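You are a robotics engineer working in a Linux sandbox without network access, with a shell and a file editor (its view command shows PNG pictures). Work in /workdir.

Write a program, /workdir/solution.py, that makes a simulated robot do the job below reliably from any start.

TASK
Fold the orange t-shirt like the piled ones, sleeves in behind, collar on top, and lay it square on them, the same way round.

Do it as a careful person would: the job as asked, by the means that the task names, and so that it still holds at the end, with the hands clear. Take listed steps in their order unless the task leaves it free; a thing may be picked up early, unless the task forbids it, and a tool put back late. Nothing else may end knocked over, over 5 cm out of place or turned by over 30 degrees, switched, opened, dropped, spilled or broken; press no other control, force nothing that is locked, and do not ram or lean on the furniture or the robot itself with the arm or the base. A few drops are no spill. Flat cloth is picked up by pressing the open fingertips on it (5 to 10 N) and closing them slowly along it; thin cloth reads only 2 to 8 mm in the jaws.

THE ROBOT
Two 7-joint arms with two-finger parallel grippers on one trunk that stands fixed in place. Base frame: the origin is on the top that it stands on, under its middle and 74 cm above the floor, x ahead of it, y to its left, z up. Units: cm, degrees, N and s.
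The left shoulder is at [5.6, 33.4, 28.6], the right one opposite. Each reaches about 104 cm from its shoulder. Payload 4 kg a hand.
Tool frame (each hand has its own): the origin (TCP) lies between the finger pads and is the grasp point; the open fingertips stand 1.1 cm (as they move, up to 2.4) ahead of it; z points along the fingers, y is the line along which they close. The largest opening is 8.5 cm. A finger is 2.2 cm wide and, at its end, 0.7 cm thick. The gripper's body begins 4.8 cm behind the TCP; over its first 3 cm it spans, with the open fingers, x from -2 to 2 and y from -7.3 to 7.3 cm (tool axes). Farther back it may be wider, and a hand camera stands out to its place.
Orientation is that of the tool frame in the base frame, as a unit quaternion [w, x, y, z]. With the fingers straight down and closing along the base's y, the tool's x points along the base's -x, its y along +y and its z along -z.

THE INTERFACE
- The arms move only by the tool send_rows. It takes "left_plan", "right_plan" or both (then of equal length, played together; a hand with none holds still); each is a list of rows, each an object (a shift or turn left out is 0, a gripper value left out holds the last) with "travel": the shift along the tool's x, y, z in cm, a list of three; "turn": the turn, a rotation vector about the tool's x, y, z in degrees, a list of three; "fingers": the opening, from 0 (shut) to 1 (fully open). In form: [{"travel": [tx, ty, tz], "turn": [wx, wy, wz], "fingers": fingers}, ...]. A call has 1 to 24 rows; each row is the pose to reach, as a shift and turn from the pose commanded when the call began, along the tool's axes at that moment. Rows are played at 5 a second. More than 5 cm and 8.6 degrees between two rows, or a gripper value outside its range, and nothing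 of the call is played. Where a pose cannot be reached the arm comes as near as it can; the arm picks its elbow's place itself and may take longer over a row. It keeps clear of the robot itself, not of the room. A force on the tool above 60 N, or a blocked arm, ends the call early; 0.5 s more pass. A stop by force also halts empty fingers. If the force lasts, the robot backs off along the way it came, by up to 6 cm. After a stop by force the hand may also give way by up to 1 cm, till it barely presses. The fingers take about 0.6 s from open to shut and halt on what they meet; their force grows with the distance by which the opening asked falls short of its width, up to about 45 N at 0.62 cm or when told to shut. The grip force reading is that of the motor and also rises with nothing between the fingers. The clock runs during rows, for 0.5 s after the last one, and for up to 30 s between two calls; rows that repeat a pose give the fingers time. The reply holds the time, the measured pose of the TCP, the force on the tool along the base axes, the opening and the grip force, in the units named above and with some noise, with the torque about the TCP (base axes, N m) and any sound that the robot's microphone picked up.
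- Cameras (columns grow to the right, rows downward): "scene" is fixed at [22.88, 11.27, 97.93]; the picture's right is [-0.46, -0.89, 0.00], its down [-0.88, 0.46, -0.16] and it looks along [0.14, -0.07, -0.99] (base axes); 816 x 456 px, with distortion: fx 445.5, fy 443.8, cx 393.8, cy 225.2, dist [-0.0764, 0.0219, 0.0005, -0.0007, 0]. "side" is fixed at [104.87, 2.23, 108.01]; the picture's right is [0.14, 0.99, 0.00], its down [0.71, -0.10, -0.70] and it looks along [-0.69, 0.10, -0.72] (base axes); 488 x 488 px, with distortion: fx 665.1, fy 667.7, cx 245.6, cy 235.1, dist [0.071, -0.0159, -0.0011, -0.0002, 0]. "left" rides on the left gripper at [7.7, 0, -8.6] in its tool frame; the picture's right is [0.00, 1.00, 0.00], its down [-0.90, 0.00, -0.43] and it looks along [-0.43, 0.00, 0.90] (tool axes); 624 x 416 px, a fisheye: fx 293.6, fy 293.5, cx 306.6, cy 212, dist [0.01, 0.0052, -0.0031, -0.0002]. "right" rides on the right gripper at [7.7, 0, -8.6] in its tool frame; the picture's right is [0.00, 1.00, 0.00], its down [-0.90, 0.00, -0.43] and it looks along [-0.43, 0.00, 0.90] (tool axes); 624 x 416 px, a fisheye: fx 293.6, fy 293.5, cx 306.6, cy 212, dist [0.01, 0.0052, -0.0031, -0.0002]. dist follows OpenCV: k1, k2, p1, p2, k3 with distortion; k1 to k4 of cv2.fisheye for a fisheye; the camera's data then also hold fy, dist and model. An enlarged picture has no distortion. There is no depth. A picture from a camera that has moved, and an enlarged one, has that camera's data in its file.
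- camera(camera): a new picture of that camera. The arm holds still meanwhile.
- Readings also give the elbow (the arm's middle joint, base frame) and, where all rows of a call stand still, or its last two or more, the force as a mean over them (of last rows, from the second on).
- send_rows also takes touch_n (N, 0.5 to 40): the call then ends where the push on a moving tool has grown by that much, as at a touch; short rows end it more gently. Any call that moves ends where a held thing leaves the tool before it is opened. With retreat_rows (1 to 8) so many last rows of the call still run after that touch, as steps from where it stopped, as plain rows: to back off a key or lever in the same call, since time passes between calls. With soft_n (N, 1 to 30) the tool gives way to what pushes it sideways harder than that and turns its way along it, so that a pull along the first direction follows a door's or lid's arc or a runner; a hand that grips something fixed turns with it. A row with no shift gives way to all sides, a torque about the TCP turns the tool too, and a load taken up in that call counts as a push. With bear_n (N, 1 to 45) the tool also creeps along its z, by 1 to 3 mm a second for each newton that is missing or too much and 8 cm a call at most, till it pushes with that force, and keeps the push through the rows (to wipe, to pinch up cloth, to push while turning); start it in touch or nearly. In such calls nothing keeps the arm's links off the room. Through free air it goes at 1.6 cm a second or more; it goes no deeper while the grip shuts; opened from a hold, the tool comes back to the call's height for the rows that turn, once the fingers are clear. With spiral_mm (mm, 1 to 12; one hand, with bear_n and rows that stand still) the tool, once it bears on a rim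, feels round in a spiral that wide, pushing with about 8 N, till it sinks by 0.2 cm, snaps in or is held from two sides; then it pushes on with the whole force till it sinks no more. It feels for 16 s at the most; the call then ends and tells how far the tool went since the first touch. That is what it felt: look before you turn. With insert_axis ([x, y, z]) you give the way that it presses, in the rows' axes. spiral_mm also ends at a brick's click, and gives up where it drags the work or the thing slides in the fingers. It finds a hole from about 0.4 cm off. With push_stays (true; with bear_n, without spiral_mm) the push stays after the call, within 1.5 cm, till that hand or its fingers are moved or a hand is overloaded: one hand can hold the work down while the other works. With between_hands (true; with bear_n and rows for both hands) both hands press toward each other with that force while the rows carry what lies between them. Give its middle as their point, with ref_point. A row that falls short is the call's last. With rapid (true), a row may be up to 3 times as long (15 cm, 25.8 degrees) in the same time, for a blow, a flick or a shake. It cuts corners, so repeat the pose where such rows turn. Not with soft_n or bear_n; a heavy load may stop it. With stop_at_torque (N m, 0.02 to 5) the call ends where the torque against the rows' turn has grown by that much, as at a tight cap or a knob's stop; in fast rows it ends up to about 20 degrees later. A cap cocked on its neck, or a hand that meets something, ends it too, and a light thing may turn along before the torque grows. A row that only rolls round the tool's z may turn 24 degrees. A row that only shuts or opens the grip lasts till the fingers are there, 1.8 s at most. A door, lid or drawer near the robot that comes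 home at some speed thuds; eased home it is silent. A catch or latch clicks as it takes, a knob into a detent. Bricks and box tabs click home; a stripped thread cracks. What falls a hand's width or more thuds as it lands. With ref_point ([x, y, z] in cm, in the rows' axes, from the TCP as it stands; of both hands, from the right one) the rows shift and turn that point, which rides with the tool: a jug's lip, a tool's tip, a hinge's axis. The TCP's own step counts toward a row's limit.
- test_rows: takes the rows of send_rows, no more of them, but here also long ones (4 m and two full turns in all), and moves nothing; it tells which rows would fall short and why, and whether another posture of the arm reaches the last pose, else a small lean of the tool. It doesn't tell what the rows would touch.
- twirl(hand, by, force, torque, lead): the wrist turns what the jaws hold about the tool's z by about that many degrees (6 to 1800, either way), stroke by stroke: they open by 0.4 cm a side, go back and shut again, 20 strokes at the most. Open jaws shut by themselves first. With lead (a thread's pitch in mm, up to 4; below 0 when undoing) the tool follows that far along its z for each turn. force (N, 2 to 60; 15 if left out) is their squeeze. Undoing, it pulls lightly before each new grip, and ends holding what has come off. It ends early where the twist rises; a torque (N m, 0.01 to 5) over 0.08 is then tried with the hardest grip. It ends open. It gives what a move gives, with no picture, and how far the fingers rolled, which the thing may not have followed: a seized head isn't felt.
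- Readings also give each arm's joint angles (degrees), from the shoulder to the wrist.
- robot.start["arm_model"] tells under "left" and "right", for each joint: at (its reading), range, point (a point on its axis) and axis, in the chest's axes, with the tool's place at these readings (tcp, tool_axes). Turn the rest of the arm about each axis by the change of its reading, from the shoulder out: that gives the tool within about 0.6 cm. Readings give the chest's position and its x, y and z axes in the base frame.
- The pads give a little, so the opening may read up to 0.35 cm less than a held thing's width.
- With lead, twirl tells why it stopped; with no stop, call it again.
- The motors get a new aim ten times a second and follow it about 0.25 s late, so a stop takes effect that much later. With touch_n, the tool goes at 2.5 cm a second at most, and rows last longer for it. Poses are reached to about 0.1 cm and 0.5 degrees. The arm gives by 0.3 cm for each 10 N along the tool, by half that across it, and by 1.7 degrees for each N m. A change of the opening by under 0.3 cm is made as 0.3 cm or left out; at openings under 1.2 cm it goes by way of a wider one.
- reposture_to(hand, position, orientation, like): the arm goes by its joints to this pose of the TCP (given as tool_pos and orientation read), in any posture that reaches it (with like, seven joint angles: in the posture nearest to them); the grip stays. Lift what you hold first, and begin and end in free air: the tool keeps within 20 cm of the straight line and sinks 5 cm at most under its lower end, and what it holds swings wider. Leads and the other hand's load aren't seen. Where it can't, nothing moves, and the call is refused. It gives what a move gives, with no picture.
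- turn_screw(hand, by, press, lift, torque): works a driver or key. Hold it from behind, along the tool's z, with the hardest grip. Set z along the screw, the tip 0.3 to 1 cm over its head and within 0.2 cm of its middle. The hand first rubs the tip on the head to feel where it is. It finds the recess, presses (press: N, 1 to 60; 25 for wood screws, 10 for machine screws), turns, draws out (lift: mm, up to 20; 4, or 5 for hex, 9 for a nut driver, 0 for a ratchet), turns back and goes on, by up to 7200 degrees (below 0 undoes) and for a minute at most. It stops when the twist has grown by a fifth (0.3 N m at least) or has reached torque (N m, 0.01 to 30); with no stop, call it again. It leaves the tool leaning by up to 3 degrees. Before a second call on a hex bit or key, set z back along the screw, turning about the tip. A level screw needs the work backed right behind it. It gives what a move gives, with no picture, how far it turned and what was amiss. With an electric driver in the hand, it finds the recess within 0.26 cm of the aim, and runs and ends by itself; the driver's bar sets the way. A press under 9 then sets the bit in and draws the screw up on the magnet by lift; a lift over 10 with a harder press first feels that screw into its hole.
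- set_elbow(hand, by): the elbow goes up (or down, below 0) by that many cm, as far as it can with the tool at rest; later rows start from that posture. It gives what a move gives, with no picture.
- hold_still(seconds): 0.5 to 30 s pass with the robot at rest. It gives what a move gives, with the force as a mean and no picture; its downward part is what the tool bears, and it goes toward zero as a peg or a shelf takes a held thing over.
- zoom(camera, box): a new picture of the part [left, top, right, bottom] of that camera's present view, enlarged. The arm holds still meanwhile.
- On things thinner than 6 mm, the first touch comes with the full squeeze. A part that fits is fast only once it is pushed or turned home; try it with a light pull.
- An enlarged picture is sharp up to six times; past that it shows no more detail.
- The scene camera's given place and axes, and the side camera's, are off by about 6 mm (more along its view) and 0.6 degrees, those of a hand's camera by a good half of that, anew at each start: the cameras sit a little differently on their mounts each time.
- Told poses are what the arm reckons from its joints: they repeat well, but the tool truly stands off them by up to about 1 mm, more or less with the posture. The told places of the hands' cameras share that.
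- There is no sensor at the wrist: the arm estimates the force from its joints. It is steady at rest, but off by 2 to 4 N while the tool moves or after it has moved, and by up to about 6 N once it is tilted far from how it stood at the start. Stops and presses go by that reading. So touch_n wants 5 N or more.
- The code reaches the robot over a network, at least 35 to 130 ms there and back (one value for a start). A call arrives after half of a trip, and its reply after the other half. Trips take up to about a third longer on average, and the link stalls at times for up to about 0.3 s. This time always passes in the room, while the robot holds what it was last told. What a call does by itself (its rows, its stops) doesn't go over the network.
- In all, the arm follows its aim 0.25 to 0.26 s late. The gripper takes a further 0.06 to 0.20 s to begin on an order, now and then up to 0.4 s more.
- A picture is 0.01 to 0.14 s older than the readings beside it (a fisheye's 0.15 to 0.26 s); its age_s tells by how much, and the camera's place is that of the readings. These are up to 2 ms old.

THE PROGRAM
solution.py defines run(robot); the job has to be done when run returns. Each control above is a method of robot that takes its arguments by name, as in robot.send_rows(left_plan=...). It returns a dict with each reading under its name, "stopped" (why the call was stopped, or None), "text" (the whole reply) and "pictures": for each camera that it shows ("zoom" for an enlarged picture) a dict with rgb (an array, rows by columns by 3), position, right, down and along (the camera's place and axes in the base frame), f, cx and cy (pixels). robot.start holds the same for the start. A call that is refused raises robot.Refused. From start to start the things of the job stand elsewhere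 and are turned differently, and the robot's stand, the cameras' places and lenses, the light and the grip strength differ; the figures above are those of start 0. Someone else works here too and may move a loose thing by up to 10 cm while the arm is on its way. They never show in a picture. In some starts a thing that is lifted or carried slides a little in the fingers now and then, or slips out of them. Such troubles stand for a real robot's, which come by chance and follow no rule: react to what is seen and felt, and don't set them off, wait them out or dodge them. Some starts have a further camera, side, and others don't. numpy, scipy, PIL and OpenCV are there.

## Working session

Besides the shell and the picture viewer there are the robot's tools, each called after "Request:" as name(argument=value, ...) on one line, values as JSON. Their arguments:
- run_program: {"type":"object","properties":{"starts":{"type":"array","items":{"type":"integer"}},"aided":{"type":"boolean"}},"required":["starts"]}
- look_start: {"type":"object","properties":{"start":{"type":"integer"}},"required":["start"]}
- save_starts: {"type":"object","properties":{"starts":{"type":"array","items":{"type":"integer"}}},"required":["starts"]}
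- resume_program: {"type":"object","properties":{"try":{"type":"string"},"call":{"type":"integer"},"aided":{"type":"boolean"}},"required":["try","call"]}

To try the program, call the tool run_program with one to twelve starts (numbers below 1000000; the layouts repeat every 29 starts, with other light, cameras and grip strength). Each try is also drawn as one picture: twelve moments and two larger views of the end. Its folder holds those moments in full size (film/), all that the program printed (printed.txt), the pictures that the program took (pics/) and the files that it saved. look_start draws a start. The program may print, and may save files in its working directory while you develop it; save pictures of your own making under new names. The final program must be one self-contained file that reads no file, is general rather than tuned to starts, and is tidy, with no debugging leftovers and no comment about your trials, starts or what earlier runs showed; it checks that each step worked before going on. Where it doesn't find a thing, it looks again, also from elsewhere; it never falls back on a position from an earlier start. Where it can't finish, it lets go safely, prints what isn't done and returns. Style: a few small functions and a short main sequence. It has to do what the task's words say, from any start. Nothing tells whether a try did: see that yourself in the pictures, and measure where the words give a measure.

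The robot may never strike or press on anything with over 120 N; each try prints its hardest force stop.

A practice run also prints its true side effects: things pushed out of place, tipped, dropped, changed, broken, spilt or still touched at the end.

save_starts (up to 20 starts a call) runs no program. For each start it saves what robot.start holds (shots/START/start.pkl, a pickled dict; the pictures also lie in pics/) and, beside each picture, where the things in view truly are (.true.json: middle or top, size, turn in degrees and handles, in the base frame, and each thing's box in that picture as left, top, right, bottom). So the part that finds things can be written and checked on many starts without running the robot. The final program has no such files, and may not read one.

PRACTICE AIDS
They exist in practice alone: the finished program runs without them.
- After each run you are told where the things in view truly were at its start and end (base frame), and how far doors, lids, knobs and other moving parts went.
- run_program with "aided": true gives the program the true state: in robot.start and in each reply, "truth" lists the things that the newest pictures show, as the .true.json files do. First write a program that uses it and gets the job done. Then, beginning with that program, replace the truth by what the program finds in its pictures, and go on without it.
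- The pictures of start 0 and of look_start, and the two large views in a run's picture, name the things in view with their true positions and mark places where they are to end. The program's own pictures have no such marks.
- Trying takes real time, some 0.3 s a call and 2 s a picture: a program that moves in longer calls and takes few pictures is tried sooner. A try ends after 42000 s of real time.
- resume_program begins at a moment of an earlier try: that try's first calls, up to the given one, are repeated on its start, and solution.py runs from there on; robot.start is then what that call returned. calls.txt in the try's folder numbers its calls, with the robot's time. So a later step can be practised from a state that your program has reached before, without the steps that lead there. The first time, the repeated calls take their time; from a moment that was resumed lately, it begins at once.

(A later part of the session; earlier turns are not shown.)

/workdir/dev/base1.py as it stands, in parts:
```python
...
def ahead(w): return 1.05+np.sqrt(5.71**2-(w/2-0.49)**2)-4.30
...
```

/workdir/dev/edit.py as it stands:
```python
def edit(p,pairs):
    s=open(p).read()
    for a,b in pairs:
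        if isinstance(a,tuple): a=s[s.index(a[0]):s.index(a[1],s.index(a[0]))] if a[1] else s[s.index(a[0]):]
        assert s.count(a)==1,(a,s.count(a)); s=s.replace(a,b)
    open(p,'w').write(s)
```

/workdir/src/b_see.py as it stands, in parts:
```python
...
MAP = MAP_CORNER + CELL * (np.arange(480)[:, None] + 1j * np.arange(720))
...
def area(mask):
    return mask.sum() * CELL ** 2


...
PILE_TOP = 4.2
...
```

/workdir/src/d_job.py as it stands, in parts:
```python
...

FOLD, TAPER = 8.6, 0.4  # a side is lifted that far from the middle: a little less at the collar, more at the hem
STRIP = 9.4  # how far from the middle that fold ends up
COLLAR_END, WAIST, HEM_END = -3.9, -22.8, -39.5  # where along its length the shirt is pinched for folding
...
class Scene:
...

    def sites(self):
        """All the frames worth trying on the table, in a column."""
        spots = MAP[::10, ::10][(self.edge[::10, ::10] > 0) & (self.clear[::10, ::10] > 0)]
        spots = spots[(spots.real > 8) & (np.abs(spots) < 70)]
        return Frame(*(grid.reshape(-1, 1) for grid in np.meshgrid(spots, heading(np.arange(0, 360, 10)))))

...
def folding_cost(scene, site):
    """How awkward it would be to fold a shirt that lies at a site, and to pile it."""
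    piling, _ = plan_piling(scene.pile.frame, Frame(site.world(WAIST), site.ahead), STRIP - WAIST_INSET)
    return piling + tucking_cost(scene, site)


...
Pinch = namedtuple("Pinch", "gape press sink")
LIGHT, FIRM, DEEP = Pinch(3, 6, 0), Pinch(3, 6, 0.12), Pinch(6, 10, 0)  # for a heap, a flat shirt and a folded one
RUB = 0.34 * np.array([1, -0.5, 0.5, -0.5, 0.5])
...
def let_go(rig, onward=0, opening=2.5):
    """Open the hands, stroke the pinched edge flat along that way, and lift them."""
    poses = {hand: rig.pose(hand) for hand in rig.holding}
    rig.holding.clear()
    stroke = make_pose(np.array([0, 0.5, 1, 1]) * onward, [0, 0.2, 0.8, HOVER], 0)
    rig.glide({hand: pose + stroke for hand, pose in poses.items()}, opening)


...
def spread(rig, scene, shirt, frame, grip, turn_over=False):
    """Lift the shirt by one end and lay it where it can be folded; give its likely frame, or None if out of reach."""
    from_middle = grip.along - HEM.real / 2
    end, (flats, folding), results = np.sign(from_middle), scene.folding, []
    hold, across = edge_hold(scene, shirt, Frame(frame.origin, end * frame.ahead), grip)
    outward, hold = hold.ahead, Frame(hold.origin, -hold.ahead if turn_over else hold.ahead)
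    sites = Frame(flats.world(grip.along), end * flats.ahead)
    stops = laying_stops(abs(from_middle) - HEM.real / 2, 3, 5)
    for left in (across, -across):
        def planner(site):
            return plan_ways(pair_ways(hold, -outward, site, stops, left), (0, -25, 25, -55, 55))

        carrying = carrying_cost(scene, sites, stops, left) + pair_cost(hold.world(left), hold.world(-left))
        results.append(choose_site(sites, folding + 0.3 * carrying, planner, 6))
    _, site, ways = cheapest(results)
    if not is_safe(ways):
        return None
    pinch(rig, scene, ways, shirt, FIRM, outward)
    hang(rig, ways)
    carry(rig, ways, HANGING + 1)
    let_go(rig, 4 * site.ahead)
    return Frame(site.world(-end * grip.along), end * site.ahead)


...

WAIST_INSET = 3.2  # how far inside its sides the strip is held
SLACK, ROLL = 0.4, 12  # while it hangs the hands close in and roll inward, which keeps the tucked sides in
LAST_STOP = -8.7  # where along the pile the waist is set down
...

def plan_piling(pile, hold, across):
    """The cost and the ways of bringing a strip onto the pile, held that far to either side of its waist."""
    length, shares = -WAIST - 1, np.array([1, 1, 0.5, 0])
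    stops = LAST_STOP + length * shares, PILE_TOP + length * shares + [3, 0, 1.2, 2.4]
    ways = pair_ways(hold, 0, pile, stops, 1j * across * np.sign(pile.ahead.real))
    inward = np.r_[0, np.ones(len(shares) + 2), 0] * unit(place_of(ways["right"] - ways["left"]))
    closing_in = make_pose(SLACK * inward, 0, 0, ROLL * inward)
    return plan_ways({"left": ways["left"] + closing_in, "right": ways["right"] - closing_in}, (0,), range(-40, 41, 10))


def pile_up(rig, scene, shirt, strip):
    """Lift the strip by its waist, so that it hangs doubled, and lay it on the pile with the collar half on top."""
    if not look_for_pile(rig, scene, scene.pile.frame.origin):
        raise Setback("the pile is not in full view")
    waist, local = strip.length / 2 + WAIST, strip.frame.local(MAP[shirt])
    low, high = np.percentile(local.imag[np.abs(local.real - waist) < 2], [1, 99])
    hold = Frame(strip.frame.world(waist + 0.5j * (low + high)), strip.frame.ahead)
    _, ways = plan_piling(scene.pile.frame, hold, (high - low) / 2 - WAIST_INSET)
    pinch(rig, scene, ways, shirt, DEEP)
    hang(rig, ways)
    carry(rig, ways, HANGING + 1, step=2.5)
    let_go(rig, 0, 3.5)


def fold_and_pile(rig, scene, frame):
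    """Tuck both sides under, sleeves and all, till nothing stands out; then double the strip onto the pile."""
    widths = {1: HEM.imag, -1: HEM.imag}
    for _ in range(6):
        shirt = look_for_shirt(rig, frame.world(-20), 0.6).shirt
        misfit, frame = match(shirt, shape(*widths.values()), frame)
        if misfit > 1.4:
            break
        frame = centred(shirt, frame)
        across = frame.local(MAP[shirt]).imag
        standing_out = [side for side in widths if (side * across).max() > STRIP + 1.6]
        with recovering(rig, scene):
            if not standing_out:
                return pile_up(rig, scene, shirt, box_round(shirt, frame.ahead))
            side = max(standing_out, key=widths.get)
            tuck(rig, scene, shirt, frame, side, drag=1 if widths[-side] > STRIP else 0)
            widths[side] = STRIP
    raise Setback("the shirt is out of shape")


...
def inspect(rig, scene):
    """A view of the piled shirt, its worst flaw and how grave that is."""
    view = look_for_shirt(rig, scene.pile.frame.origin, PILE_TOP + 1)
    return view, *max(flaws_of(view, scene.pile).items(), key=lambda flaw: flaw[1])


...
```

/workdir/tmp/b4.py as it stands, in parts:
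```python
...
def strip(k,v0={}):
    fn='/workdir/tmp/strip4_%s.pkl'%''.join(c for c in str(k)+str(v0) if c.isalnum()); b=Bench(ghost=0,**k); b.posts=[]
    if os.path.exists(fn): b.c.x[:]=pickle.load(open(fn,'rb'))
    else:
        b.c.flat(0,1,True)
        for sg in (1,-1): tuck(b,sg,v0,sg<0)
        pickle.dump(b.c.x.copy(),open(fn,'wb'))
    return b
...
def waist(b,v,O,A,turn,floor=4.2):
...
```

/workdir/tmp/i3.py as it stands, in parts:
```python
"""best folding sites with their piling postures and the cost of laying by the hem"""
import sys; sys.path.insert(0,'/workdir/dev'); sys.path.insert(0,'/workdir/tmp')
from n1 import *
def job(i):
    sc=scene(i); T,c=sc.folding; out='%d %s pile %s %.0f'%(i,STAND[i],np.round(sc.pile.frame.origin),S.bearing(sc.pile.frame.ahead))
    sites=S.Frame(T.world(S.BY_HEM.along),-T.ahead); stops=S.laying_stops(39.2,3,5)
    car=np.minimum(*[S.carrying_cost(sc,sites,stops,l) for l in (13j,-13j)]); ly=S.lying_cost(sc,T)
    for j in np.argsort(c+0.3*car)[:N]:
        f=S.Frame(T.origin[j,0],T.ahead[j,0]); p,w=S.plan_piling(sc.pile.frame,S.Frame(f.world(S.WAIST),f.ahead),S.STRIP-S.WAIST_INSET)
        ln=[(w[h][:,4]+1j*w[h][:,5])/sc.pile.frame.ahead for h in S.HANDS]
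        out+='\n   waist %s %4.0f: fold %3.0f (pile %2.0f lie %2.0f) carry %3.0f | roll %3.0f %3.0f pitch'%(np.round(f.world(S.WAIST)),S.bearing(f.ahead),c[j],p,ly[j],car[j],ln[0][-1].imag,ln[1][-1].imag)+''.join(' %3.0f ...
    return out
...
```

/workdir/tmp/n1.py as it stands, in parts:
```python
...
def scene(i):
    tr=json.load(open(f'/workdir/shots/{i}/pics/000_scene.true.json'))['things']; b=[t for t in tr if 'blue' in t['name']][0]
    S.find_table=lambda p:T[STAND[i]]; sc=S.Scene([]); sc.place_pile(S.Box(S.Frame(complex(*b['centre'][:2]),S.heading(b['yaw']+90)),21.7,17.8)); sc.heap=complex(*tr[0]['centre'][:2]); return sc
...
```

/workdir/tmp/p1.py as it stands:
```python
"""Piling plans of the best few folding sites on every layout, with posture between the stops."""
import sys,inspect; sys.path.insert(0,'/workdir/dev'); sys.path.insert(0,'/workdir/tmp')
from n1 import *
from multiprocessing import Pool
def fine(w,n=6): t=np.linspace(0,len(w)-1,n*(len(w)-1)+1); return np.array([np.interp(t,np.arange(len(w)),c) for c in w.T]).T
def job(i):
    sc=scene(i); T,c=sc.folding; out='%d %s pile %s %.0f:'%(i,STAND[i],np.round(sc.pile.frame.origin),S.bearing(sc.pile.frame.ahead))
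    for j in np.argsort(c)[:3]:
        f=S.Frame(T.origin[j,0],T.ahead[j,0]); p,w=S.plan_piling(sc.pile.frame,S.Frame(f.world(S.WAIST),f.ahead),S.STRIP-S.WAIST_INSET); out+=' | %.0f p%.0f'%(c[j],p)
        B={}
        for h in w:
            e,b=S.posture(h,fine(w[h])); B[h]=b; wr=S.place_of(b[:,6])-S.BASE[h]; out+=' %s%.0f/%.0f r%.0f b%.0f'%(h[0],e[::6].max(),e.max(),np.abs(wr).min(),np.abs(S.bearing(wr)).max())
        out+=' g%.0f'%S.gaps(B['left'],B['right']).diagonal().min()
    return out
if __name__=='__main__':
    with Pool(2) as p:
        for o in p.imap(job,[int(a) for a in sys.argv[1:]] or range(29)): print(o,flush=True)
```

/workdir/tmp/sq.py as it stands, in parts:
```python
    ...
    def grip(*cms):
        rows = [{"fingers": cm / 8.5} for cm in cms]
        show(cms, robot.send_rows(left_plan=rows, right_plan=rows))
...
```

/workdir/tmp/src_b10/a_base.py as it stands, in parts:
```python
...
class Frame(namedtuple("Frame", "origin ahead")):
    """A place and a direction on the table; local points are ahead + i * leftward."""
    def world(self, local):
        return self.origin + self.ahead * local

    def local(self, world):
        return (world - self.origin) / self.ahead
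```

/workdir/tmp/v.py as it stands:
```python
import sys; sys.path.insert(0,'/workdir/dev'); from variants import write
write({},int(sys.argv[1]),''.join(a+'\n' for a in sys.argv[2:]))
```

View /workdir/tmp/a.png

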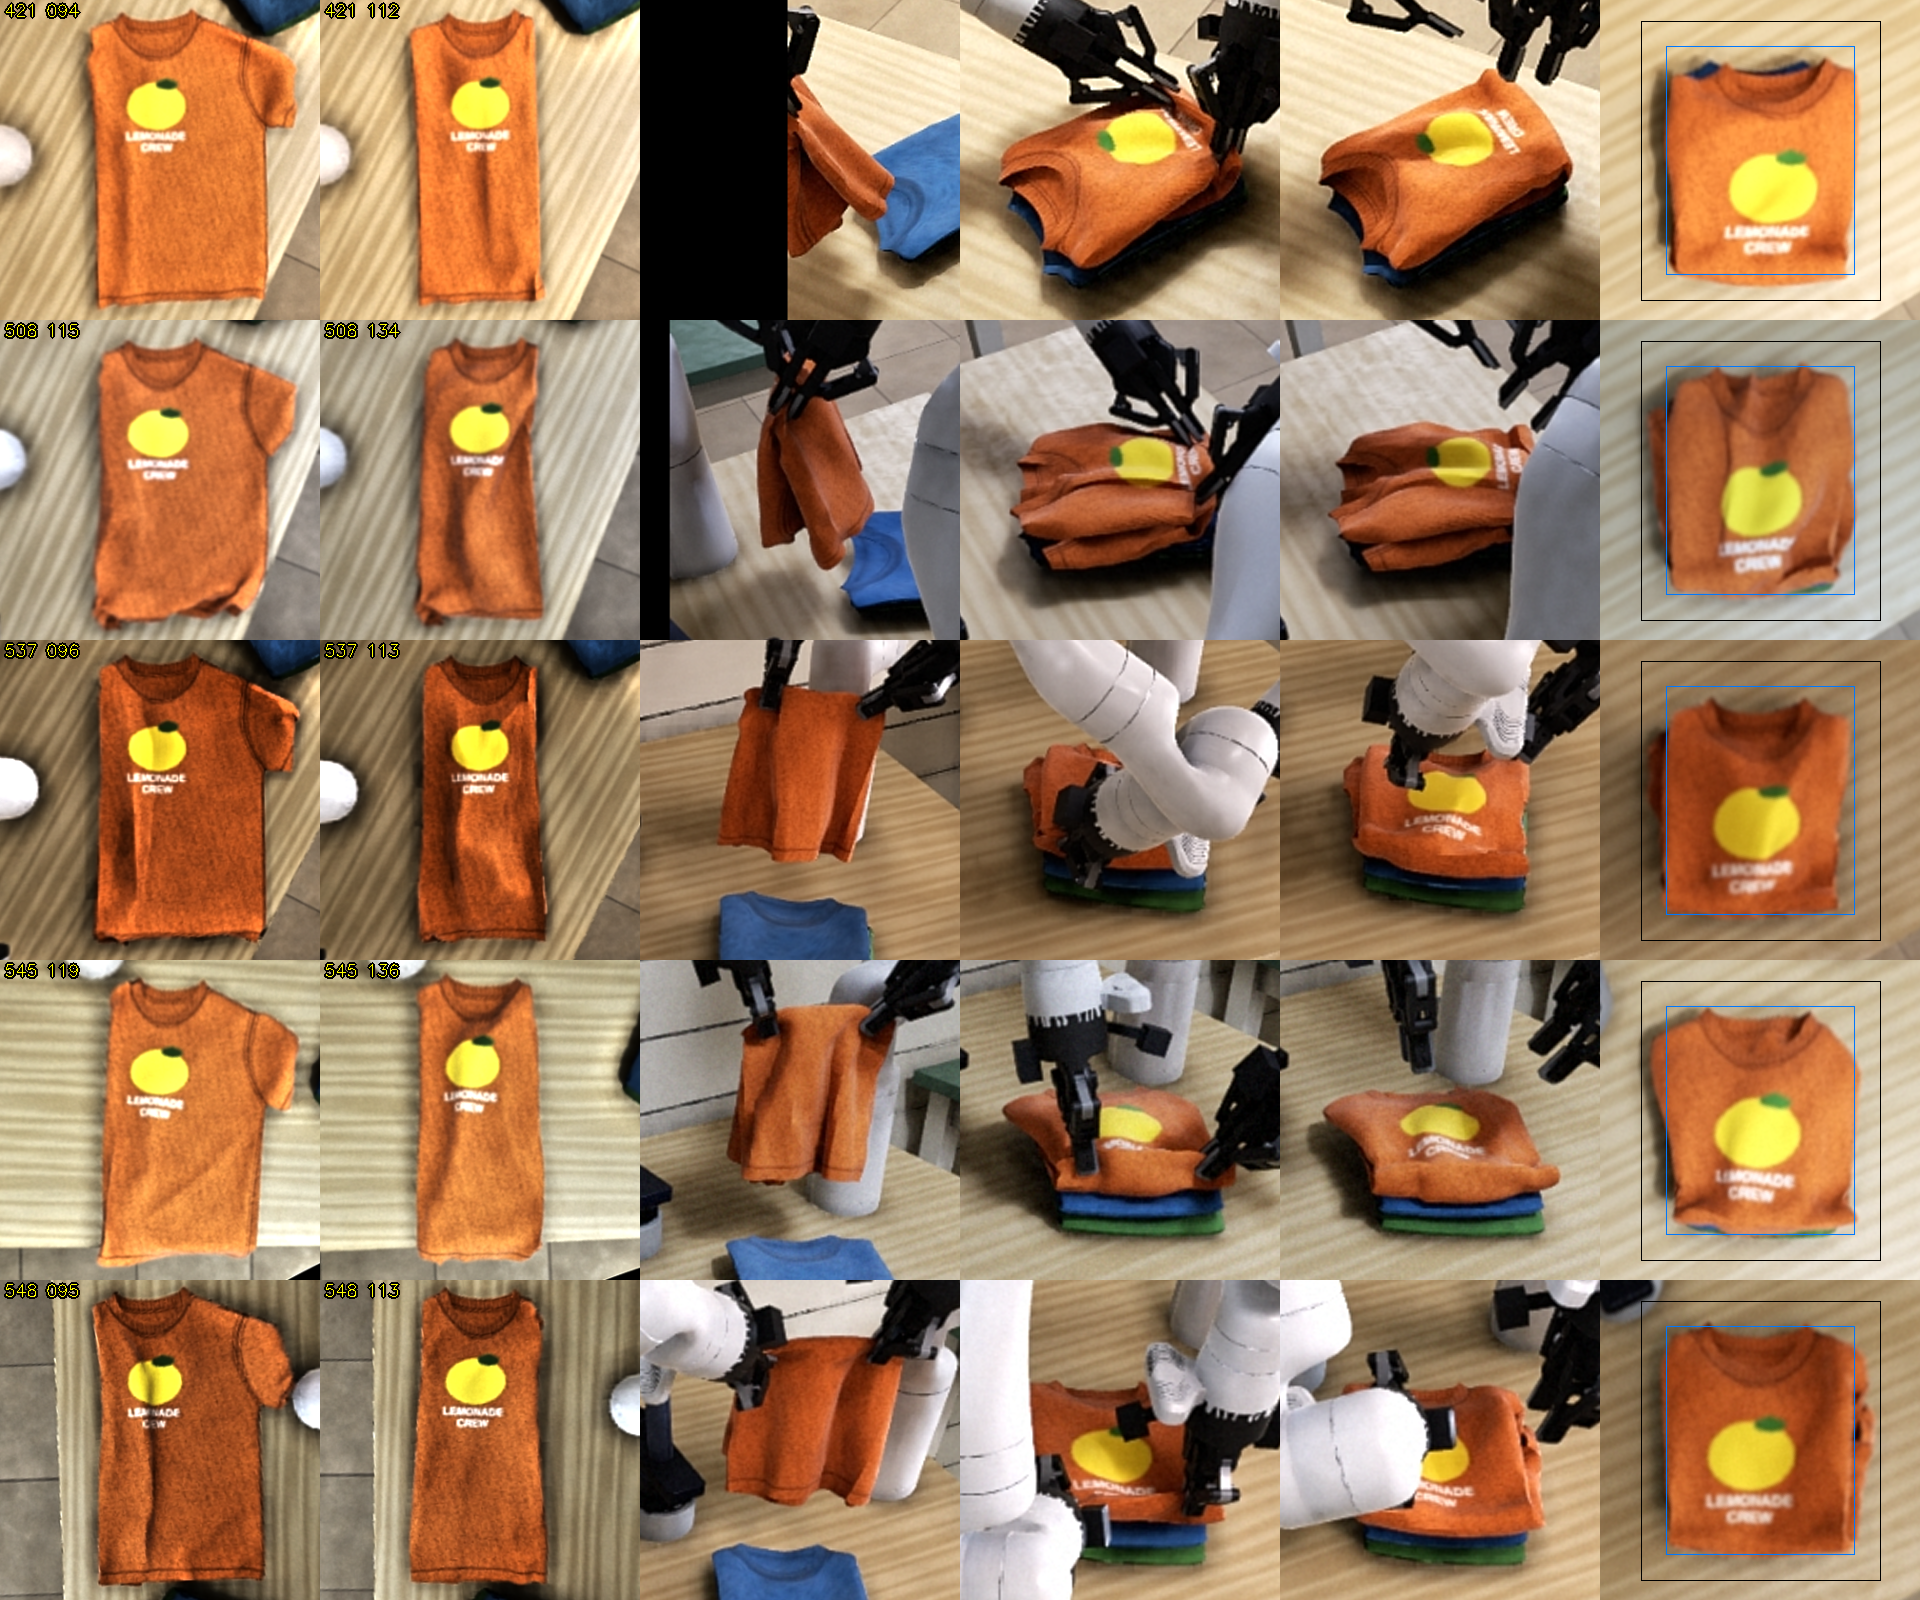

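```bash
cd /workdir && rm -rf tmp/src_b11 && cp -r src tmp/src_b11 && cat > tmp/e.py <<'E'
import sys; sys.path.insert(0,'/workdir/dev')
from edit import edit
edit('/workdir/src/d_job.py',[
("FOLD, TAPER = 8.6, 0.4 ","FOLD, TAPER = 8.4, 0.2 "),
("STRIP = 9.4  # how far from the middle that fold ends up","STRIP = 9.2  # how far from the middle that fold ends up"),
("Frame(site.world(WAIST), site.ahead), STRIP - WAIST_INSET)","Frame(site.world(WAIST), site.ahead))"),
("Pinch(3, 6, 0.12), Pinch(6, 10, 0)  # for a heap, a flat shirt and a folded one","Pinch(3.5, 6, 0.2), Pinch(6, 10, 0)  # for a heap, a flat shirt and a folded one"),
("WAIST_INSET = 3.2  # how far inside its sides the strip is held\n","WAIST_GRIP = 5.5  # how far from its middle the strip is held\nNARROWEST = 15  # a strip that is narrower than this has folds in it\n"),
('''def plan_piling(pile, hold, across):
    """The cost and the ways of bringing a strip onto the pile, held that far to either side of its waist."""''',
'''def plan_piling(pile, hold):
    """The cost and the ways of bringing a strip onto the pile, held to either side of the middle of its waist."""'''),
("1j * across * np.sign(pile.ahead.real))","1j * WAIST_GRIP * np.sign(pile.ahead.real))"),
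('''    low, high = np.percentile(local.imag[np.abs(local.real - waist) < 2], [1, 99])
    hold = Frame(strip.frame.world(waist + 0.5j * (low + high)), strip.frame.ahead)
    _, ways = plan_piling(scene.pile.frame, hold, (high - low) / 2 - WAIST_INSET)
''','''    middle = local.imag[np.abs(local.real - waist) < 2].mean()
    _, ways = plan_piling(scene.pile.frame, Frame(strip.frame.world(waist + 1j * middle), strip.frame.ahead))
'''),
("    let_go(rig, 0, 3.5)\n","    let_go(rig, -2.5 * scene.pile.frame.ahead, 3.5)\n"),
('''        if misfit > 1.4:
            break
''','''        if misfit > 1.4 or area(shirt & (np.abs(frame.local(MAP).real - WAIST) < 2)) / 4 < NARROWEST:
            break
'''),
("scene.pile.frame.origin, PILE_TOP + 1)","scene.pile.frame.origin, PILE_TOP + 1.8)"),
('''    let_go(rig, 4 * site.ahead)
    return Frame(site.world(-end * grip.along), end * site.ahead)
''','''    let_go(rig, 4 * site.ahead)
    return scene.note_use(Frame(site.world(-end * grip.along), end * site.ahead))
'''),
('''    def sites(self):
''','''    def note_use(self, site):
        """Make a site for folding a little dearer, so that a second attempt tends to differ; give it back."""
        sites, costs = self.folding
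        costs += 3 * (np.abs(sites.origin - site.origin)[:, 0] < 4)
        return site

    def sites(self):
'''),
])
E
python3 tmp/e.py && sed -i 's/,S.STRIP-S.WAIST_INSET)/)/' tmp/i3.py tmp/p1.py && python3 dev/build.py && python3 tmp/i3.py 2; awk 'length>120' src/*.py
```

```text
0 A pile (44+28j) 118
   waist (24+0j)   80: fold  22 (pile 11 lie  6) carry  28 | roll  10 -20 pitch  -0/ 24  -0/ 24  -0/ 12 -12/ 12
   waist (25-4j)   70: fold  26 (pile 12 lie  7) carry  22 | roll  10 -20 pitch -12/ 24 -12/ 24 -12/ 12 -24/ -0
1 A pile (50+30j) 155
   waist (27+4j)   70: fold   9 (pile  6 lie  2) carry  15 | roll  20 -20 pitch   0/-12   0/-12   0/-12 -12/ -0
   waist (26+3j)   80: fold  10 (pile  6 lie  2) carry  19 | roll  20 -20 pitch   0/-12   0/-12   0/-12 -12/ -0
2 B pile (25+12j) -166
   waist (35-20j)  -90: fold  21 (pile 19 lie  1) carry  18 | roll   0 -30 pitch  36/ 12  36/ 12  24/ 12  24/-24
   waist (34-23j) -100: fold  21 (pile 18 lie  1) carry  26 | roll   0 -30 pitch  36/ 12  36/ 12  24/ 12  24/-24
3 A pile (48+40j) 149
   waist (30+6j)   70: fold   9 (pile  8 lie  1) carry  10 | roll  20 -20 pitch -12/ 12 -12/ 12 -12/ 12 -12/  0
   waist (29+8j)   80: fold   9 (pile  6 lie  1) carry  14 | roll  20 -20 pitch -12/ 12 -12/ 12 -12/ 12 -12/  0
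4 B pile (29+9j) 167
   waist (34-23j) -100: fold  19 (pile 16 lie  1) carry  26 | roll  10 -20 pitch  24/ 48  24/ 48  12/ 36  -0/ 36
   waist (35-22j)  -90: fold  24 (pile 22 lie  2) carry  25 | roll  10 -20 pitch  24/ 48  24/ 48  12/ 36  -0/ 36
5 B pile (34+26j) -172
   waist (34-8j) -100: fold  13 (pile 11 lie  0) carry   6 | roll  10 -30 pitch  24/ 24  24/ 24  12/ 12  12/ -0
   waist (35-10j)  -90: fold  13 (pile 11 lie  1) carry   7 | roll  10 -30 pitch  24/ 24  24/ 24  12/ 12  12/ -0
6 B pile (32+20j) -161
   waist (33-17j)  -90: fold  20 (pile 17 lie  0) carry  14 | roll  -0 -30 pitch  36/ 12  36/ 12  24/ 12  36/-12
   waist (31-13j)  -80: fold  23 (pile 21 lie  0) carry  11 | roll  -0 -30 pitch  36/ 12  36/ 12  24/ 12  36/-12
7 A pile (53+24j) 123
   waist (27+1j)   70: fold  18 (pile 11 lie  5) carry  15 | roll  10 -20 pitch -12/ 12 -12/ 12 -12/  0 -36/ -0
   waist (24+3j)   80: fold  18 (pile 12 lie  1) carry  30 | roll  10 -20 pitch -12/ 12 -12/ 12 -12/  0 -36/ -0
8 A pile (47+35j) 124
   waist (27+4j)   70: fold  12 (pile  9 lie  1) carry  15 | roll  10 -20 pitch -12/ 24 -12/ 24 -12/ 12 -12/ 12
   waist (26+3j)   80: fold  14 (pile  9 lie  2) carry  19 | roll  10 -20 pitch -12/ 24 -12/ 24 -12/ 12 -12/ 12
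9 C pile (25-10j) 22
   waist (40+16j)  -30: fold  18 (pile 15 lie  0) carry   0 | roll -30  10 pitch -12/ -0 -12/ -0 -36/  0 -48/-24
   waist (39+18j)  -20: fold  19 (pile 14 lie  0) carry   1 | roll -30  10 pitch -12/ -0 -12/ -0 -36/  0 -48/-24
10 A pile (45+41j) 122
   waist (30+6j)   70: fold  16 (pile 13 lie  2) carry  10 | roll  10 -20 pitch   0/ 36   0/ 36   0/ 24 -12/ 24
   waist (29+5j)   80: fold  16 (pile 13 lie  2) carry  14 | roll  10 -20 pitch -12/ 36 -12/ 36 -12/ 12 -12/ 12
11 A pile (50+37j) 109
   waist (29+5j)   80: fold  12 (pile  8 lie  2) carry  14 | roll  -0 -20 pitch -12/ 36 -12/ 36 -12/ 12 -12/  0
   waist (30+4j)   70: fold  15 (pile 11 lie  3) carry  12 | roll  -0 -20 pitch -12/ 36 -12/ 36 -12/ 12 -12/  0
12 C pile (26-16j) 15
   waist (40+12j)    0: fold  12 (pile  8 lie  0) carry   2 | roll -10  30 pitch  -0/  0  -0/  0  -0/  0   0/-24
   waist (43+11j)  -10: fold  13 (pile  8 lie  0) carry   1 | roll -10  30 pitch  -0/  0  -0/  0  -0/  0   0/-24
13 A pile (40+37j) 150
   waist (27+4j)   70: fold   9 (pile  6 lie  1) carry  15 | roll  20 -20 pitch   0/ 12   0/ 12   0/ 12   0/ 12
   waist (26+5j)   80: fold  10 (pile  5 lie  1) carry  20 | roll  20 -20 pitch   0/ 12   0/ 12   0/ 12   0/ 12
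14 A pile (53+26j) 148
   waist (27+1j)   70: fold  12 (pile  7 lie  3) carry  15 | roll  20 -20 pitch   0/-12   0/-12 -12/-12 -24/-12
   waist (26+3j)   80: fold  11 (pile  6 lie  2) carry  19 | roll  20 -20 pitch   0/ -0   0/ -0 -12/ -0 -24/ -0
15 B pile (30+12j) 149
   waist (32-16j)  170: fold  35 (pile 22 lie  9) carry  38 | roll  40  10 pitch  -0/ -0  -0/ -0  -0/ -0 -36/ 24
   waist (33-18j)  180: fold  31 (pile 23 lie  1) carry  55 | roll  40  -0 pitch  -0/ 12  -0/ 12  -0/ 12  -0/ -0
16 A pile (43+30j) 106
   waist (27-1j)   70: fold  27 (pile 13 lie  9) carry  17 | roll  10 -20 pitch -12/ 36 -36/ 24 -24/ 12 -24/  0
   waist (29+3j)  120: fold  39 (pile 14 lie 19) carry  12 | roll -10 -20 pitch  -0/ 36 -24/ 24 -12/ 12   0/ -0
17 A pile (42+26j) 131
   waist (25-4j)   70: fold  27 (pile  9 lie  8) carry  22 | roll  20 -20 pitch -12/ 12 -12/ 12 -12/ -0  -0/  0
   waist (21-2j)   80: fold  23 (pile 11 lie  4) carry  37 | roll  20 -10 pitch -12/ 12 -12/ 12 -12/ 12 -24/ 12
18 B pile (30+19j) 178
   waist (35-12j)  -90: fold  13 (pile 11 lie  1) carry   9 | roll  10 -30 pitch  24/ 36  24/ 36  12/ 24  -0/ 12
   waist (34-13j) -100: fold  17 (pile 12 lie  1) carry  11 | roll  10 -30 pitch  24/ 36  24/ 36  12/ 24  -0/ 12
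19 A pile (39+34j) 140
   waist (27+1j)   70: fold  13 (pile  7 lie  4) carry  15 | roll  20 -20 pitch  -0/ 24  -0/ 24  -0/ 24  -0/ 12
   waist (24+3j)   80: fold  14 (pile  8 lie  1) carry  30 | roll  20 -20 pitch  -0/ 24  -0/ 24  -0/ 24  -0/ 12
20 B pile (31+23j) 177
   waist (33-10j)  -90: fold  17 (pile 15 lie  0) carry  10 | roll  10 -30 pitch  24/ 36  24/ 48  12/ 36  12/ 24
   waist (33-15j)  -90: fold  18 (pile 15 lie  0) carry  12 | roll  10 -30 pitch  24/ 36  24/ 48  12/ 36  12/ 24
21 B pile (25+6j) 180
   waist (34-25j) -100: fold  22 (pile 18 lie  2) carry  31 | roll  10 -20 pitch  36/ 24  36/ 24  24/ 12  -0/ 24
   waist (33-29j) -110: fold  23 (pile 14 lie  5) carry  32 | roll  30 -10 pitch  36/ 36  36/ 36  24/ 24  12/ 12
22 B pile (23+13j) -147
   waist (34-23j) -100: fold  24 (pile 21 lie  1) carry  26 | roll  -0 -30 pitch  48/  0  48/  0  48/ -0  36/-12
   waist (35-22j)  -90: fold  28 (pile 25 lie  1) carry  25 | roll -10 -20 pitch -12/  0 -12/  0 -36/  0 -48/ -0
23 B pile (23+12j) 151
   waist (31-20j)  160: fold  41 (pile 25 lie 13) carry  39 | roll  40  10 pitch  -0/ 12  12/ 12  12/ 12  36/-24
   waist (33-15j)  180: fold  44 (pile 21 lie 18) carry  49 | roll  40  -0 pitch  -0/ 12  12/ 12  12/ 12  12/ -0
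24 A pile (48+42j) 109
   waist (31+8j)  120: fold  19 (pile 13 lie  1) carry   5 | roll -10 -30 pitch -24/ 36 -24/ 36 -12/ 24 -12/ 12
   waist (33+9j)  110: fold  25 (pile 14 lie  4) carry   8 | roll -10 -30 pitch -24/ 36 -24/ 36 -12/ 24 -12/ 12
25 B pile (30+23j) 180
   waist (33-10j)  -90: fold  15 (pile 13 lie  0) carry  10 | roll  10 -30 pitch  24/ 36  24/ 36  12/ 24  -0/ 12
   waist (33-15j)  -90: fold  16 (pile 13 lie  0) carry  12 | roll  10 -30 pitch  24/ 36  24/ 36  12/ 24  -0/ 12
26 B pile (24+6j) 154
   waist (31-25j)  -80: fold  56 (pile 54 lie  1) carry  32 | roll  -0 -20 pitch  24/ 48  24/ 48  12/ 48  -0/ 48
   waist (33-31j) -110: fold  55 (pile 46 lie  6) carry  37 | roll  10 -20 pitch  24/ 48  24/ 48  12/ 48   0/ 36
27 B pile (23+13j) -159
   waist (35-20j)  -90: fold  22 (pile 20 lie  1) carry  18 | roll  -0 -30 pitch  48/ 12  48/ 12  36/ 12  24/-24
   waist (34-23j) -100: fold  23 (pile 20 lie  1) carry  26 | roll  -0 -30 pitch  48/ 12  48/ 12  36/ 12  24/-24
28 A pile (46+28j) 118
   waist (24+0j)   80: fold  19 (pile 11 lie  4) carry  28 | roll  10 -20 pitch  -0/ 24  -0/ 24  -0/ 12 -12/ 12
   waist (22-0j)   90: fold  25 (pile 15 lie  3) carry  24 | roll  10 -20 pitch  -0/ 24  -0/ 24  -0/ 12 -12/ 12
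```

```bash
cd /workdir && sed -i 's/np.r_\[0, np.ones(len(shares) + 2), 0\] \* unit/np.r_[0, np.ones(len(shares) + 2), 0.5] * unit/' src/d_job.py && python3 dev/build.py && python3 tmp/i3.py 1 2 6 9 15 22 23 26 27 7 14 && time python3 dev/mock.py 0 5 9 15 "begin='flat'" TMAX=200 "extra=('harness.py',)" 2>&1 | tail -30 | cut -c1-300
```

```text
2 B pile (25+12j) -166
   waist (35-20j)  -90: fold  18 (pile 16 lie  1) carry  18 | roll   6 -36 pitch  36/ 12  36/ 12  24/ 12  12/  0
6 B pile (32+20j) -161
   waist (33-17j)  -90: fold  17 (pile 15 lie  0) carry  14 | roll   6 -36 pitch  36/ 12  36/ 12  24/ 12  12/ -0
9 C pile (25-10j) 22
   waist (40+16j)  -30: fold  18 (pile 14 lie  0) carry   0 | roll -36  16 pitch -12/ -0 -12/ -0 -36/  0 -48/-24
15 B pile (30+12j) 149
   waist (32-16j)  170: fold  30 (pile 18 lie  9) carry  38 | roll  46   4 pitch  -0/ -0  -0/ -0  -0/ -0  -0/ -0
22 B pile (23+13j) -147
   waist (34-23j) -100: fold  22 (pile 19 lie  1) carry  26 | roll   6 -36 pitch  48/  0  48/  0  48/ -0  24/  0
23 B pile (23+12j) 151
   waist (31-20j)  160: fold  37 (pile 21 lie 13) carry  39 | roll  46   4 pitch  -0/ 12  12/ 12  12/ 12  -0/ -0
26 B pile (24+6j) 154
   waist (31-25j)  -80: fold  53 (pile 51 lie  1) carry  32 | roll   6 -26 pitch  24/ 48  24/ 48  12/ 48   0/ 36
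27 B pile (23+13j) -159
   waist (35-20j)  -90: fold  20 (pile 18 lie  1) carry  18 | roll   6 -36 pitch  48/ 12  48/ 12  36/ 12  24/ -0
7 A pile (53+24j) 123
   waist (27+1j)   70: fold  20 (pile 13 lie  5) carry  15 | roll  16 -26 pitch -12/ 12 -12/ 12 -12/  0 -48/-12
14 A pile (53+26j) 148
   waist (27+1j)   70: fold  13 (pile  8 lie  3) carry  15 | roll  16 -26 pitch   0/-12   0/-12   0/-12 -24/ -0
5 B BAD z-1.8 L23.7 W42.1 s15.1 e[2.3,-1.5,46.0,-22.9] top0.63 t200 act87 cpu15 wall47 |tuck 0/0 |tuck 1/0 ~runwi-45 |pile_u 0/2 ~lunwi72 <Folding again: something sticks out> |spread 26/0 ~lunwi-38 |spread 20/0 |tuck 0/0 |tuck 1/0 ~lunwi-57 <TMAX> 
0 A BAD z-1.0 L41.7 W32.0 s7.2 e[-4.3,23.0,40.6,-27.5] top0.65 t201 act88 cpu16 wall48 |tuck 7/1 ~lunwi-38 |tuck 1/0 |pile_u 0/5 ~runwi-42 <Folding again: its edges are off those of the pile> |spread 52/0 |spread 46/4 |tuck 15/5 ~lunwi-40 ~runwi37 |tuck 1/0 <TMAX> 
      c:hover_/travel/_logge=0#66 m:hover_/travel/_logge=1#66 c:pinch/press_/_logge=-1#69 m:pinch/press_/_logge=1#69
9 C BAD none t203 act97 cpu16 wall51 |tuck 2/0 |tuck 2/0 |pile_u 0/4 ~runwi-62 <Folding again: its edges are off those of the pile> |spread 31/1 |draw_o 4/1 |open_o 3/0 |spread 42/2 ~lunwi38 <TMAX> 
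      w:let_go/glide/_logge=70#129left
15 B BAD z32.3 L16.3 W38.2 s15.1 e[-44.6,38.0,40.1,-20.8] top0.36 t201 act92 cpu14 wall74 |spread 71/17 ~runwi-48 |tuck 0/0 |tuck 0/0 ~lunwi-43 |pile_u 0/18 <Folding again: its edges are off those of the pile> |spread 50/1 ~lunwi-124 |draw_o 11/1 |open_o 14/1 <TMAX> 
      s:_g/carry/_logge=9#16r[4,-13,45,53,-8,-2] l:_g/carry/_logge=0#16r6 s:pinch/press_/_logge=17#69r[27,-30,0,51,-6,-8] e:look_a/travel/_logge=125#96l l:look_a/travel/_logge=0#96l6
real	2m16.417s
user	4m2.478s
sys	0m2.447s
```

```bash
cd /workdir && python3 tmp/v.py 11000 && tail -3 solution.py && python3 -c "import ast;ast.parse(open('solution.py').read())"
```

```text
VARIANTS = {}
WALL = 11000
VARIANTS = {}
```

Request:
run_program(starts=[551,553,558,560,566,567,572,573,574,575,577,578], aided=true)

```text
start 551: the program ran to its end; ended at 267 s after 152 calls; force stops 0; side effects: none; picture: runs/024_start551/film.png
truly, at the start (base frame, cm): orange t-shirt middle [31.3, 1.7, 2.6], its own corners (two of the hem, then the upper outer ends) [[31.2, 3.6, 0.1], [27.4, -1.9, 0.1], [25.1, -5.5, 0.5], [35.1, 10.8, 0.1]], the middle of its top edge [21.0, -3.3, 0.1], 24% lying open; folded blue t-shirt middle [44.4, 28.3, 3.1], turned 28.0 degrees; folded green t-shirt middle [45.3, 28.5, 1.0], turned 26.0 degrees
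truly, at the end (base frame, cm): orange t-shirt middle [46.9, 27.3, 5.9], its own corners (two of the hem, then the upper outer ends) [[42.0, 33.1, 4.6], [48.8, 33.2, 5.6], [41.2, 31.9, 6.5], [47.6, 31.5, 5.0]], the middle of its top edge [39.7, 37.7, 4.3], 28% lying open
The shirt lies folded on the pile.

start 553: the program ran to its end; ended at 254 s after 136 calls; force stops 0; side effects: none; picture: runs/024_start553/film.png
truly, at the start (base frame, cm): orange t-shirt middle [31.6, -11.7, 2.6], its own corners (two of the hem, then the upper outer ends) [[29.8, -11.4, 0.1], [34.1, -16.5, 0.1], [36.8, -19.7, 0.5], [23.9, -5.6, 0.1]], the middle of its top edge [33.6, -23.1, 0.1], 24% lying open; folded blue t-shirt middle [25.3, 12.2, 3.1], turned 104.0 degrees; folded green t-shirt middle [25.1, 12.4, 1.0], turned 101.0 degrees
truly, at the end (base frame, cm): orange t-shirt middle [27.6, 14.1, 6.3], its own corners (two of the hem, then the upper outer ends) [[22.6, 9.5, 4.9], [22.4, 16.9, 5.7], [23.2, 10.9, 6.4], [22.4, 15.5, 6.6]], the middle of its top edge [16.5, 12.5, 4.3], 25% lying open
The shirt lies folded on the pile.

start 558: the program ran to its end; ended at 209 s after 116 calls; force stops 0; side effects: none; picture: runs/024_start558/film.png
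truly, at the start (base frame, cm): orange t-shirt middle [34.7, 6.4, 2.6], its own corners (two of the hem, then the upper outer ends) [[34.7, 8.3, 0.1], [30.7, 2.9, 0.1], [28.3, -0.6, 0.5], [38.8, 15.4, 0.1]], the middle of its top edge [24.2, 1.7, 0.1], 24% lying open; folded blue t-shirt middle [52.8, 23.9, 3.1], turned 33.0 degrees; folded green t-shirt middle [53.9, 24.4, 1.0], turned 30.0 degrees
truly, at the end (base frame, cm): orange t-shirt middle [54.5, 21.8, 5.6], its own corners (two of the hem, then the upper outer ends) [[45.5, 24.7, 4.6], [55.7, 29.2, 5.3], [48.5, 27.2, 5.7], [53.7, 25.1, 4.8]], the middle of its top edge [48.4, 32.7, 4.3], 29% lying open
The shirt lies folded on the pile.

start 560: the program ran to its end; ended at 715 s after 394 calls; force stops 0; side effects: none; picture: runs/024_start560/film.png
truly, at the start (base frame, cm): orange t-shirt middle [20.5, 15.7, 2.6], its own corners (two of the hem, then the upper outer ends) [[21.9, 14.4, 0.1], [21.1, 21.0, 0.1], [20.5, 25.2, 0.5], [23.6, 6.4, 0.1]], the middle of its top edge [25.1, 26.3, 0.1], 24% lying open; folded blue t-shirt middle [25.1, -9.6, 3.1], turned -68.0 degrees; folded green t-shirt middle [25.3, -10.4, 1.0], turned -70.0 degrees; white laundry tub middle [57.0, 67.0, 5.0], turned -87.0 degrees
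truly, at the end (base frame, cm): orange t-shirt middle [23.5, -11.5, 5.9], its own corners (two of the hem, then the upper outer ends) [[29.5, -4.4, 5.1], [30.8, -11.7, 4.8], [28.3, -9.1, 5.5], [26.3, -11.0, 5.4]], the middle of its top edge [34.3, -6.1, 4.3], 27% lying open
Folding again: its edges are off those of the pile
Folding again: something sticks out
Setback: the shirt has slipped from the fingers
The shirt lies folded on the pile.

start 566: the program ran to its end; ended at 584 s after 300 calls; force stops 0; side effects: none; picture: runs/024_start566/film.png
truly, at the start (base frame, cm): orange t-shirt middle [28.1, -13.0, 2.6], its own corners (two of the hem, then the upper outer ends) [[26.6, -11.9, 0.1], [28.3, -18.4, 0.1], [29.5, -22.4, 0.5], [23.7, -4.2, 0.1]], the middle of its top edge [25.1, -24.1, 0.1], 24% lying open; folded blue t-shirt middle [29.7, 12.2, 3.1], turned 59.0 degrees; folded green t-shirt middle [30.5, 12.4, 1.0], turned 56.0 degrees
truly, at the end (base frame, cm): orange t-shirt middle [30.5, 10.7, 6.0], its own corners (two of the hem, then the upper outer ends) [[21.6, 6.1, 4.9], [32.0, 17.2, 5.0], [23.1, 18.1, 4.6], [27.4, 11.3, 5.2]], the middle of its top edge [17.4, 10.2, 4.7], 28% lying open
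Folding again: its size is not that of the others
The shirt lies folded on the pile.

start 567: the program ran to its end; ended at 272 s after 151 calls; force stops 0; side effects: none; picture: runs/024_start567/film.png
truly, at the start (base frame, cm): orange t-shirt middle [30.5, 3.2, 2.6], its own corners (two of the hem, then the upper outer ends) [[29.0, 4.4, 0.1], [30.1, -2.2, 0.1], [30.9, -6.3, 0.5], [26.9, 12.4, 0.1]], the middle of its top edge [26.4, -7.6, 0.1], 24% lying open; folded blue t-shirt middle [42.8, 29.8, 3.1], turned 16.0 degrees; folded green t-shirt middle [43.4, 29.4, 1.0], turned 14.0 degrees
truly, at the end (base frame, cm): orange t-shirt middle [43.7, 28.0, 5.9], its own corners (two of the hem, then the upper outer ends) [[37.8, 35.6, 4.7], [45.0, 34.7, 4.6], [40.8, 32.8, 6.4], [44.3, 33.5, 5.7]], the middle of its top edge [40.5, 38.8, 4.3], 28% lying open
The shirt lies folded on the pile.

start 572: the program ran to its end; ended at 267 s after 137 calls; force stops 0; side effects: none; picture: runs/024_start572/film.png
truly, at the start (base frame, cm): orange t-shirt middle [32.6, -29.3, 2.6], its own corners (two of the hem, then the upper outer ends) [[30.7, -28.9, 0.1], [34.9, -34.1, 0.1], [37.6, -37.4, 0.5], [25.0, -22.9, 0.1]], the middle of its top edge [34.2, -40.7, 0.1], 24% lying open; folded blue t-shirt middle [25.3, 6.5, 3.1], turned 90.0 degrees; folded green t-shirt middle [25.4, 7.4, 1.0], turned 88.0 degrees
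truly, at the end (base frame, cm): orange t-shirt middle [27.4, 7.7, 6.0], its own corners (two of the hem, then the upper outer ends) [[23.5, -1.9, 2.9], [21.0, 13.1, 4.6], [21.6, 3.8, 6.0], [23.6, 9.0, 6.0]], the middle of its top edge [15.8, 8.3, 4.3], 28% lying open
The shirt lies folded on the pile.

start 573: the program ran to its end; ended at 210 s after 117 calls; force stops 0; side effects: none; picture: runs/024_start573/film.png
truly, at the start (base frame, cm): orange t-shirt middle [31.7, -10.6, 2.6], its own corners (two of the hem, then the upper outer ends) [[30.1, -9.4, 0.1], [31.8, -15.9, 0.1], [32.9, -20.0, 0.5], [27.4, -1.6, 0.1]], the middle of its top edge [28.5, -21.6, 0.1], 23% lying open; folded blue t-shirt middle [23.0, 12.8, 3.1], turned 123.0 degrees; folded green t-shirt middle [22.7, 13.9, 1.0], turned 120.0 degrees
truly, at the end (base frame, cm): orange t-shirt middle [23.6, 13.5, 5.8], its own corners (two of the hem, then the upper outer ends) [[20.2, 6.0, 4.8], [15.7, 14.0, 6.0], [21.5, 9.2, 6.0], [16.9, 12.7, 6.3]], the middle of its top edge [13.3, 7.1, 4.3], 28% lying open
The shirt lies folded on the pile.

start 574: the program ran to its end; ended at 254 s after 134 calls; force stops 0; side effects: none; picture: runs/024_start574/film.png
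truly, at the start (base frame, cm): orange t-shirt middle [33.9, -16.0, 2.6], its own corners (two of the hem, then the upper outer ends) [[32.2, -15.0, 0.1], [34.6, -21.3, 0.1], [36.1, -25.2, 0.5], [28.6, -7.6, 0.1]], the middle of its top edge [32.0, -27.3, 0.1], 24% lying open; folded blue t-shirt middle [23.2, 11.6, 3.1], turned 61.0 degrees; folded green t-shirt middle [23.8, 11.8, 1.0], turned 59.0 degrees
truly, at the end (base frame, cm): orange t-shirt middle [24.6, 10.1, 6.4], its own corners (two of the hem, then the upper outer ends) [[17.1, 8.2, 4.3], [21.6, 9.5, 4.7], [17.9, 14.1, 4.9], [19.7, 10.8, 6.1]], the middle of its top edge [13.7, 16.1, 4.3], 26% lying open
The shirt lies folded on the pile.

start 575: the program ran to its end; ended at 224 s after 120 calls; force stops 0; side effects: none; picture: runs/024_start575/film.png
truly, at the start (base frame, cm): orange t-shirt middle [32.1, 5.0, 2.6], its own corners (two of the hem, then the upper outer ends) [[31.4, 6.8, 0.1], [29.4, 0.4, 0.1], [28.3, -3.7, 0.5], [33.0, 14.8, 0.1]], the middle of its top edge [23.7, -2.8, 0.1], 24% lying open; folded blue t-shirt middle [47.9, 42.4, 3.1], turned 19.0 degrees; folded green t-shirt middle [48.5, 42.0, 1.0], turned 16.0 degrees
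truly, at the end (base frame, cm): orange t-shirt middle [47.8, 41.4, 5.8], its own corners (two of the hem, then the upper outer ends) [[40.4, 48.7, 5.1], [52.8, 49.5, 5.4], [43.2, 45.8, 6.6], [48.3, 45.0, 5.7]], the middle of its top edge [43.4, 52.0, 4.3], 28% lying open
The shirt lies folded on the pile.

start 577: the program ran to its end; ended at 479 s after 258 calls; force stops 0; side effects: none; picture: runs/024_start577/film.png
truly, at the start (base frame, cm): orange t-shirt middle [26.9, -18.6, 2.6], its own corners (two of the hem, then the upper outer ends) [[25.5, -17.4, 0.1], [26.6, -24.0, 0.1], [27.3, -28.1, 0.5], [23.5, -9.4, 0.1]], the middle of its top edge [22.7, -29.4, 0.1], 24% lying open; folded blue t-shirt middle [23.7, 5.8, 3.1], turned 64.0 degrees; folded green t-shirt middle [24.4, 6.0, 1.0], turned 61.0 degrees
truly, at the end (base frame, cm): orange t-shirt middle [25.6, 6.4, 5.7], its own corners (two of the hem, then the upper outer ends) [[15.5, 6.7, 4.9], [19.8, 16.0, 5.3], [18.4, 7.3, 6.2], [23.4, 9.5, 6.0]], the middle of its top edge [15.6, 10.1, 4.3], 28% lying open
Folding again: its collar is off the middle
The shirt lies folded on the pile.

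start 578: the program ran to its end; ended at 438 s after 236 calls; force stops 0; side effects: none; picture: runs/024_start578/film.png
truly, at the start (base frame, cm): orange t-shirt middle [27.0, -9.3, 2.6], its own corners (two of the hem, then the upper outer ends) [[25.6, -8.0, 0.1], [26.5, -14.6, 0.1], [27.1, -18.8, 0.5], [23.8, 0.0, 0.1]], the middle of its top edge [22.5, -19.9, 0.1], 24% lying open; folded blue t-shirt middle [22.6, 12.7, 3.1], turned 111.0 degrees; folded green t-shirt middle [22.4, 13.4, 1.0], turned 108.0 degrees
truly, at the end (base frame, cm): orange t-shirt middle [23.7, 12.9, 5.9], its own corners (two of the hem, then the upper outer ends) [[19.9, 4.8, 4.5], [16.2, 14.7, 4.3], [19.2, 9.8, 5.6], [18.0, 9.1, 4.4]], the middle of its top edge [12.4, 8.4, 4.3], 28% lying open
The shirt lies folded on the pile.
```

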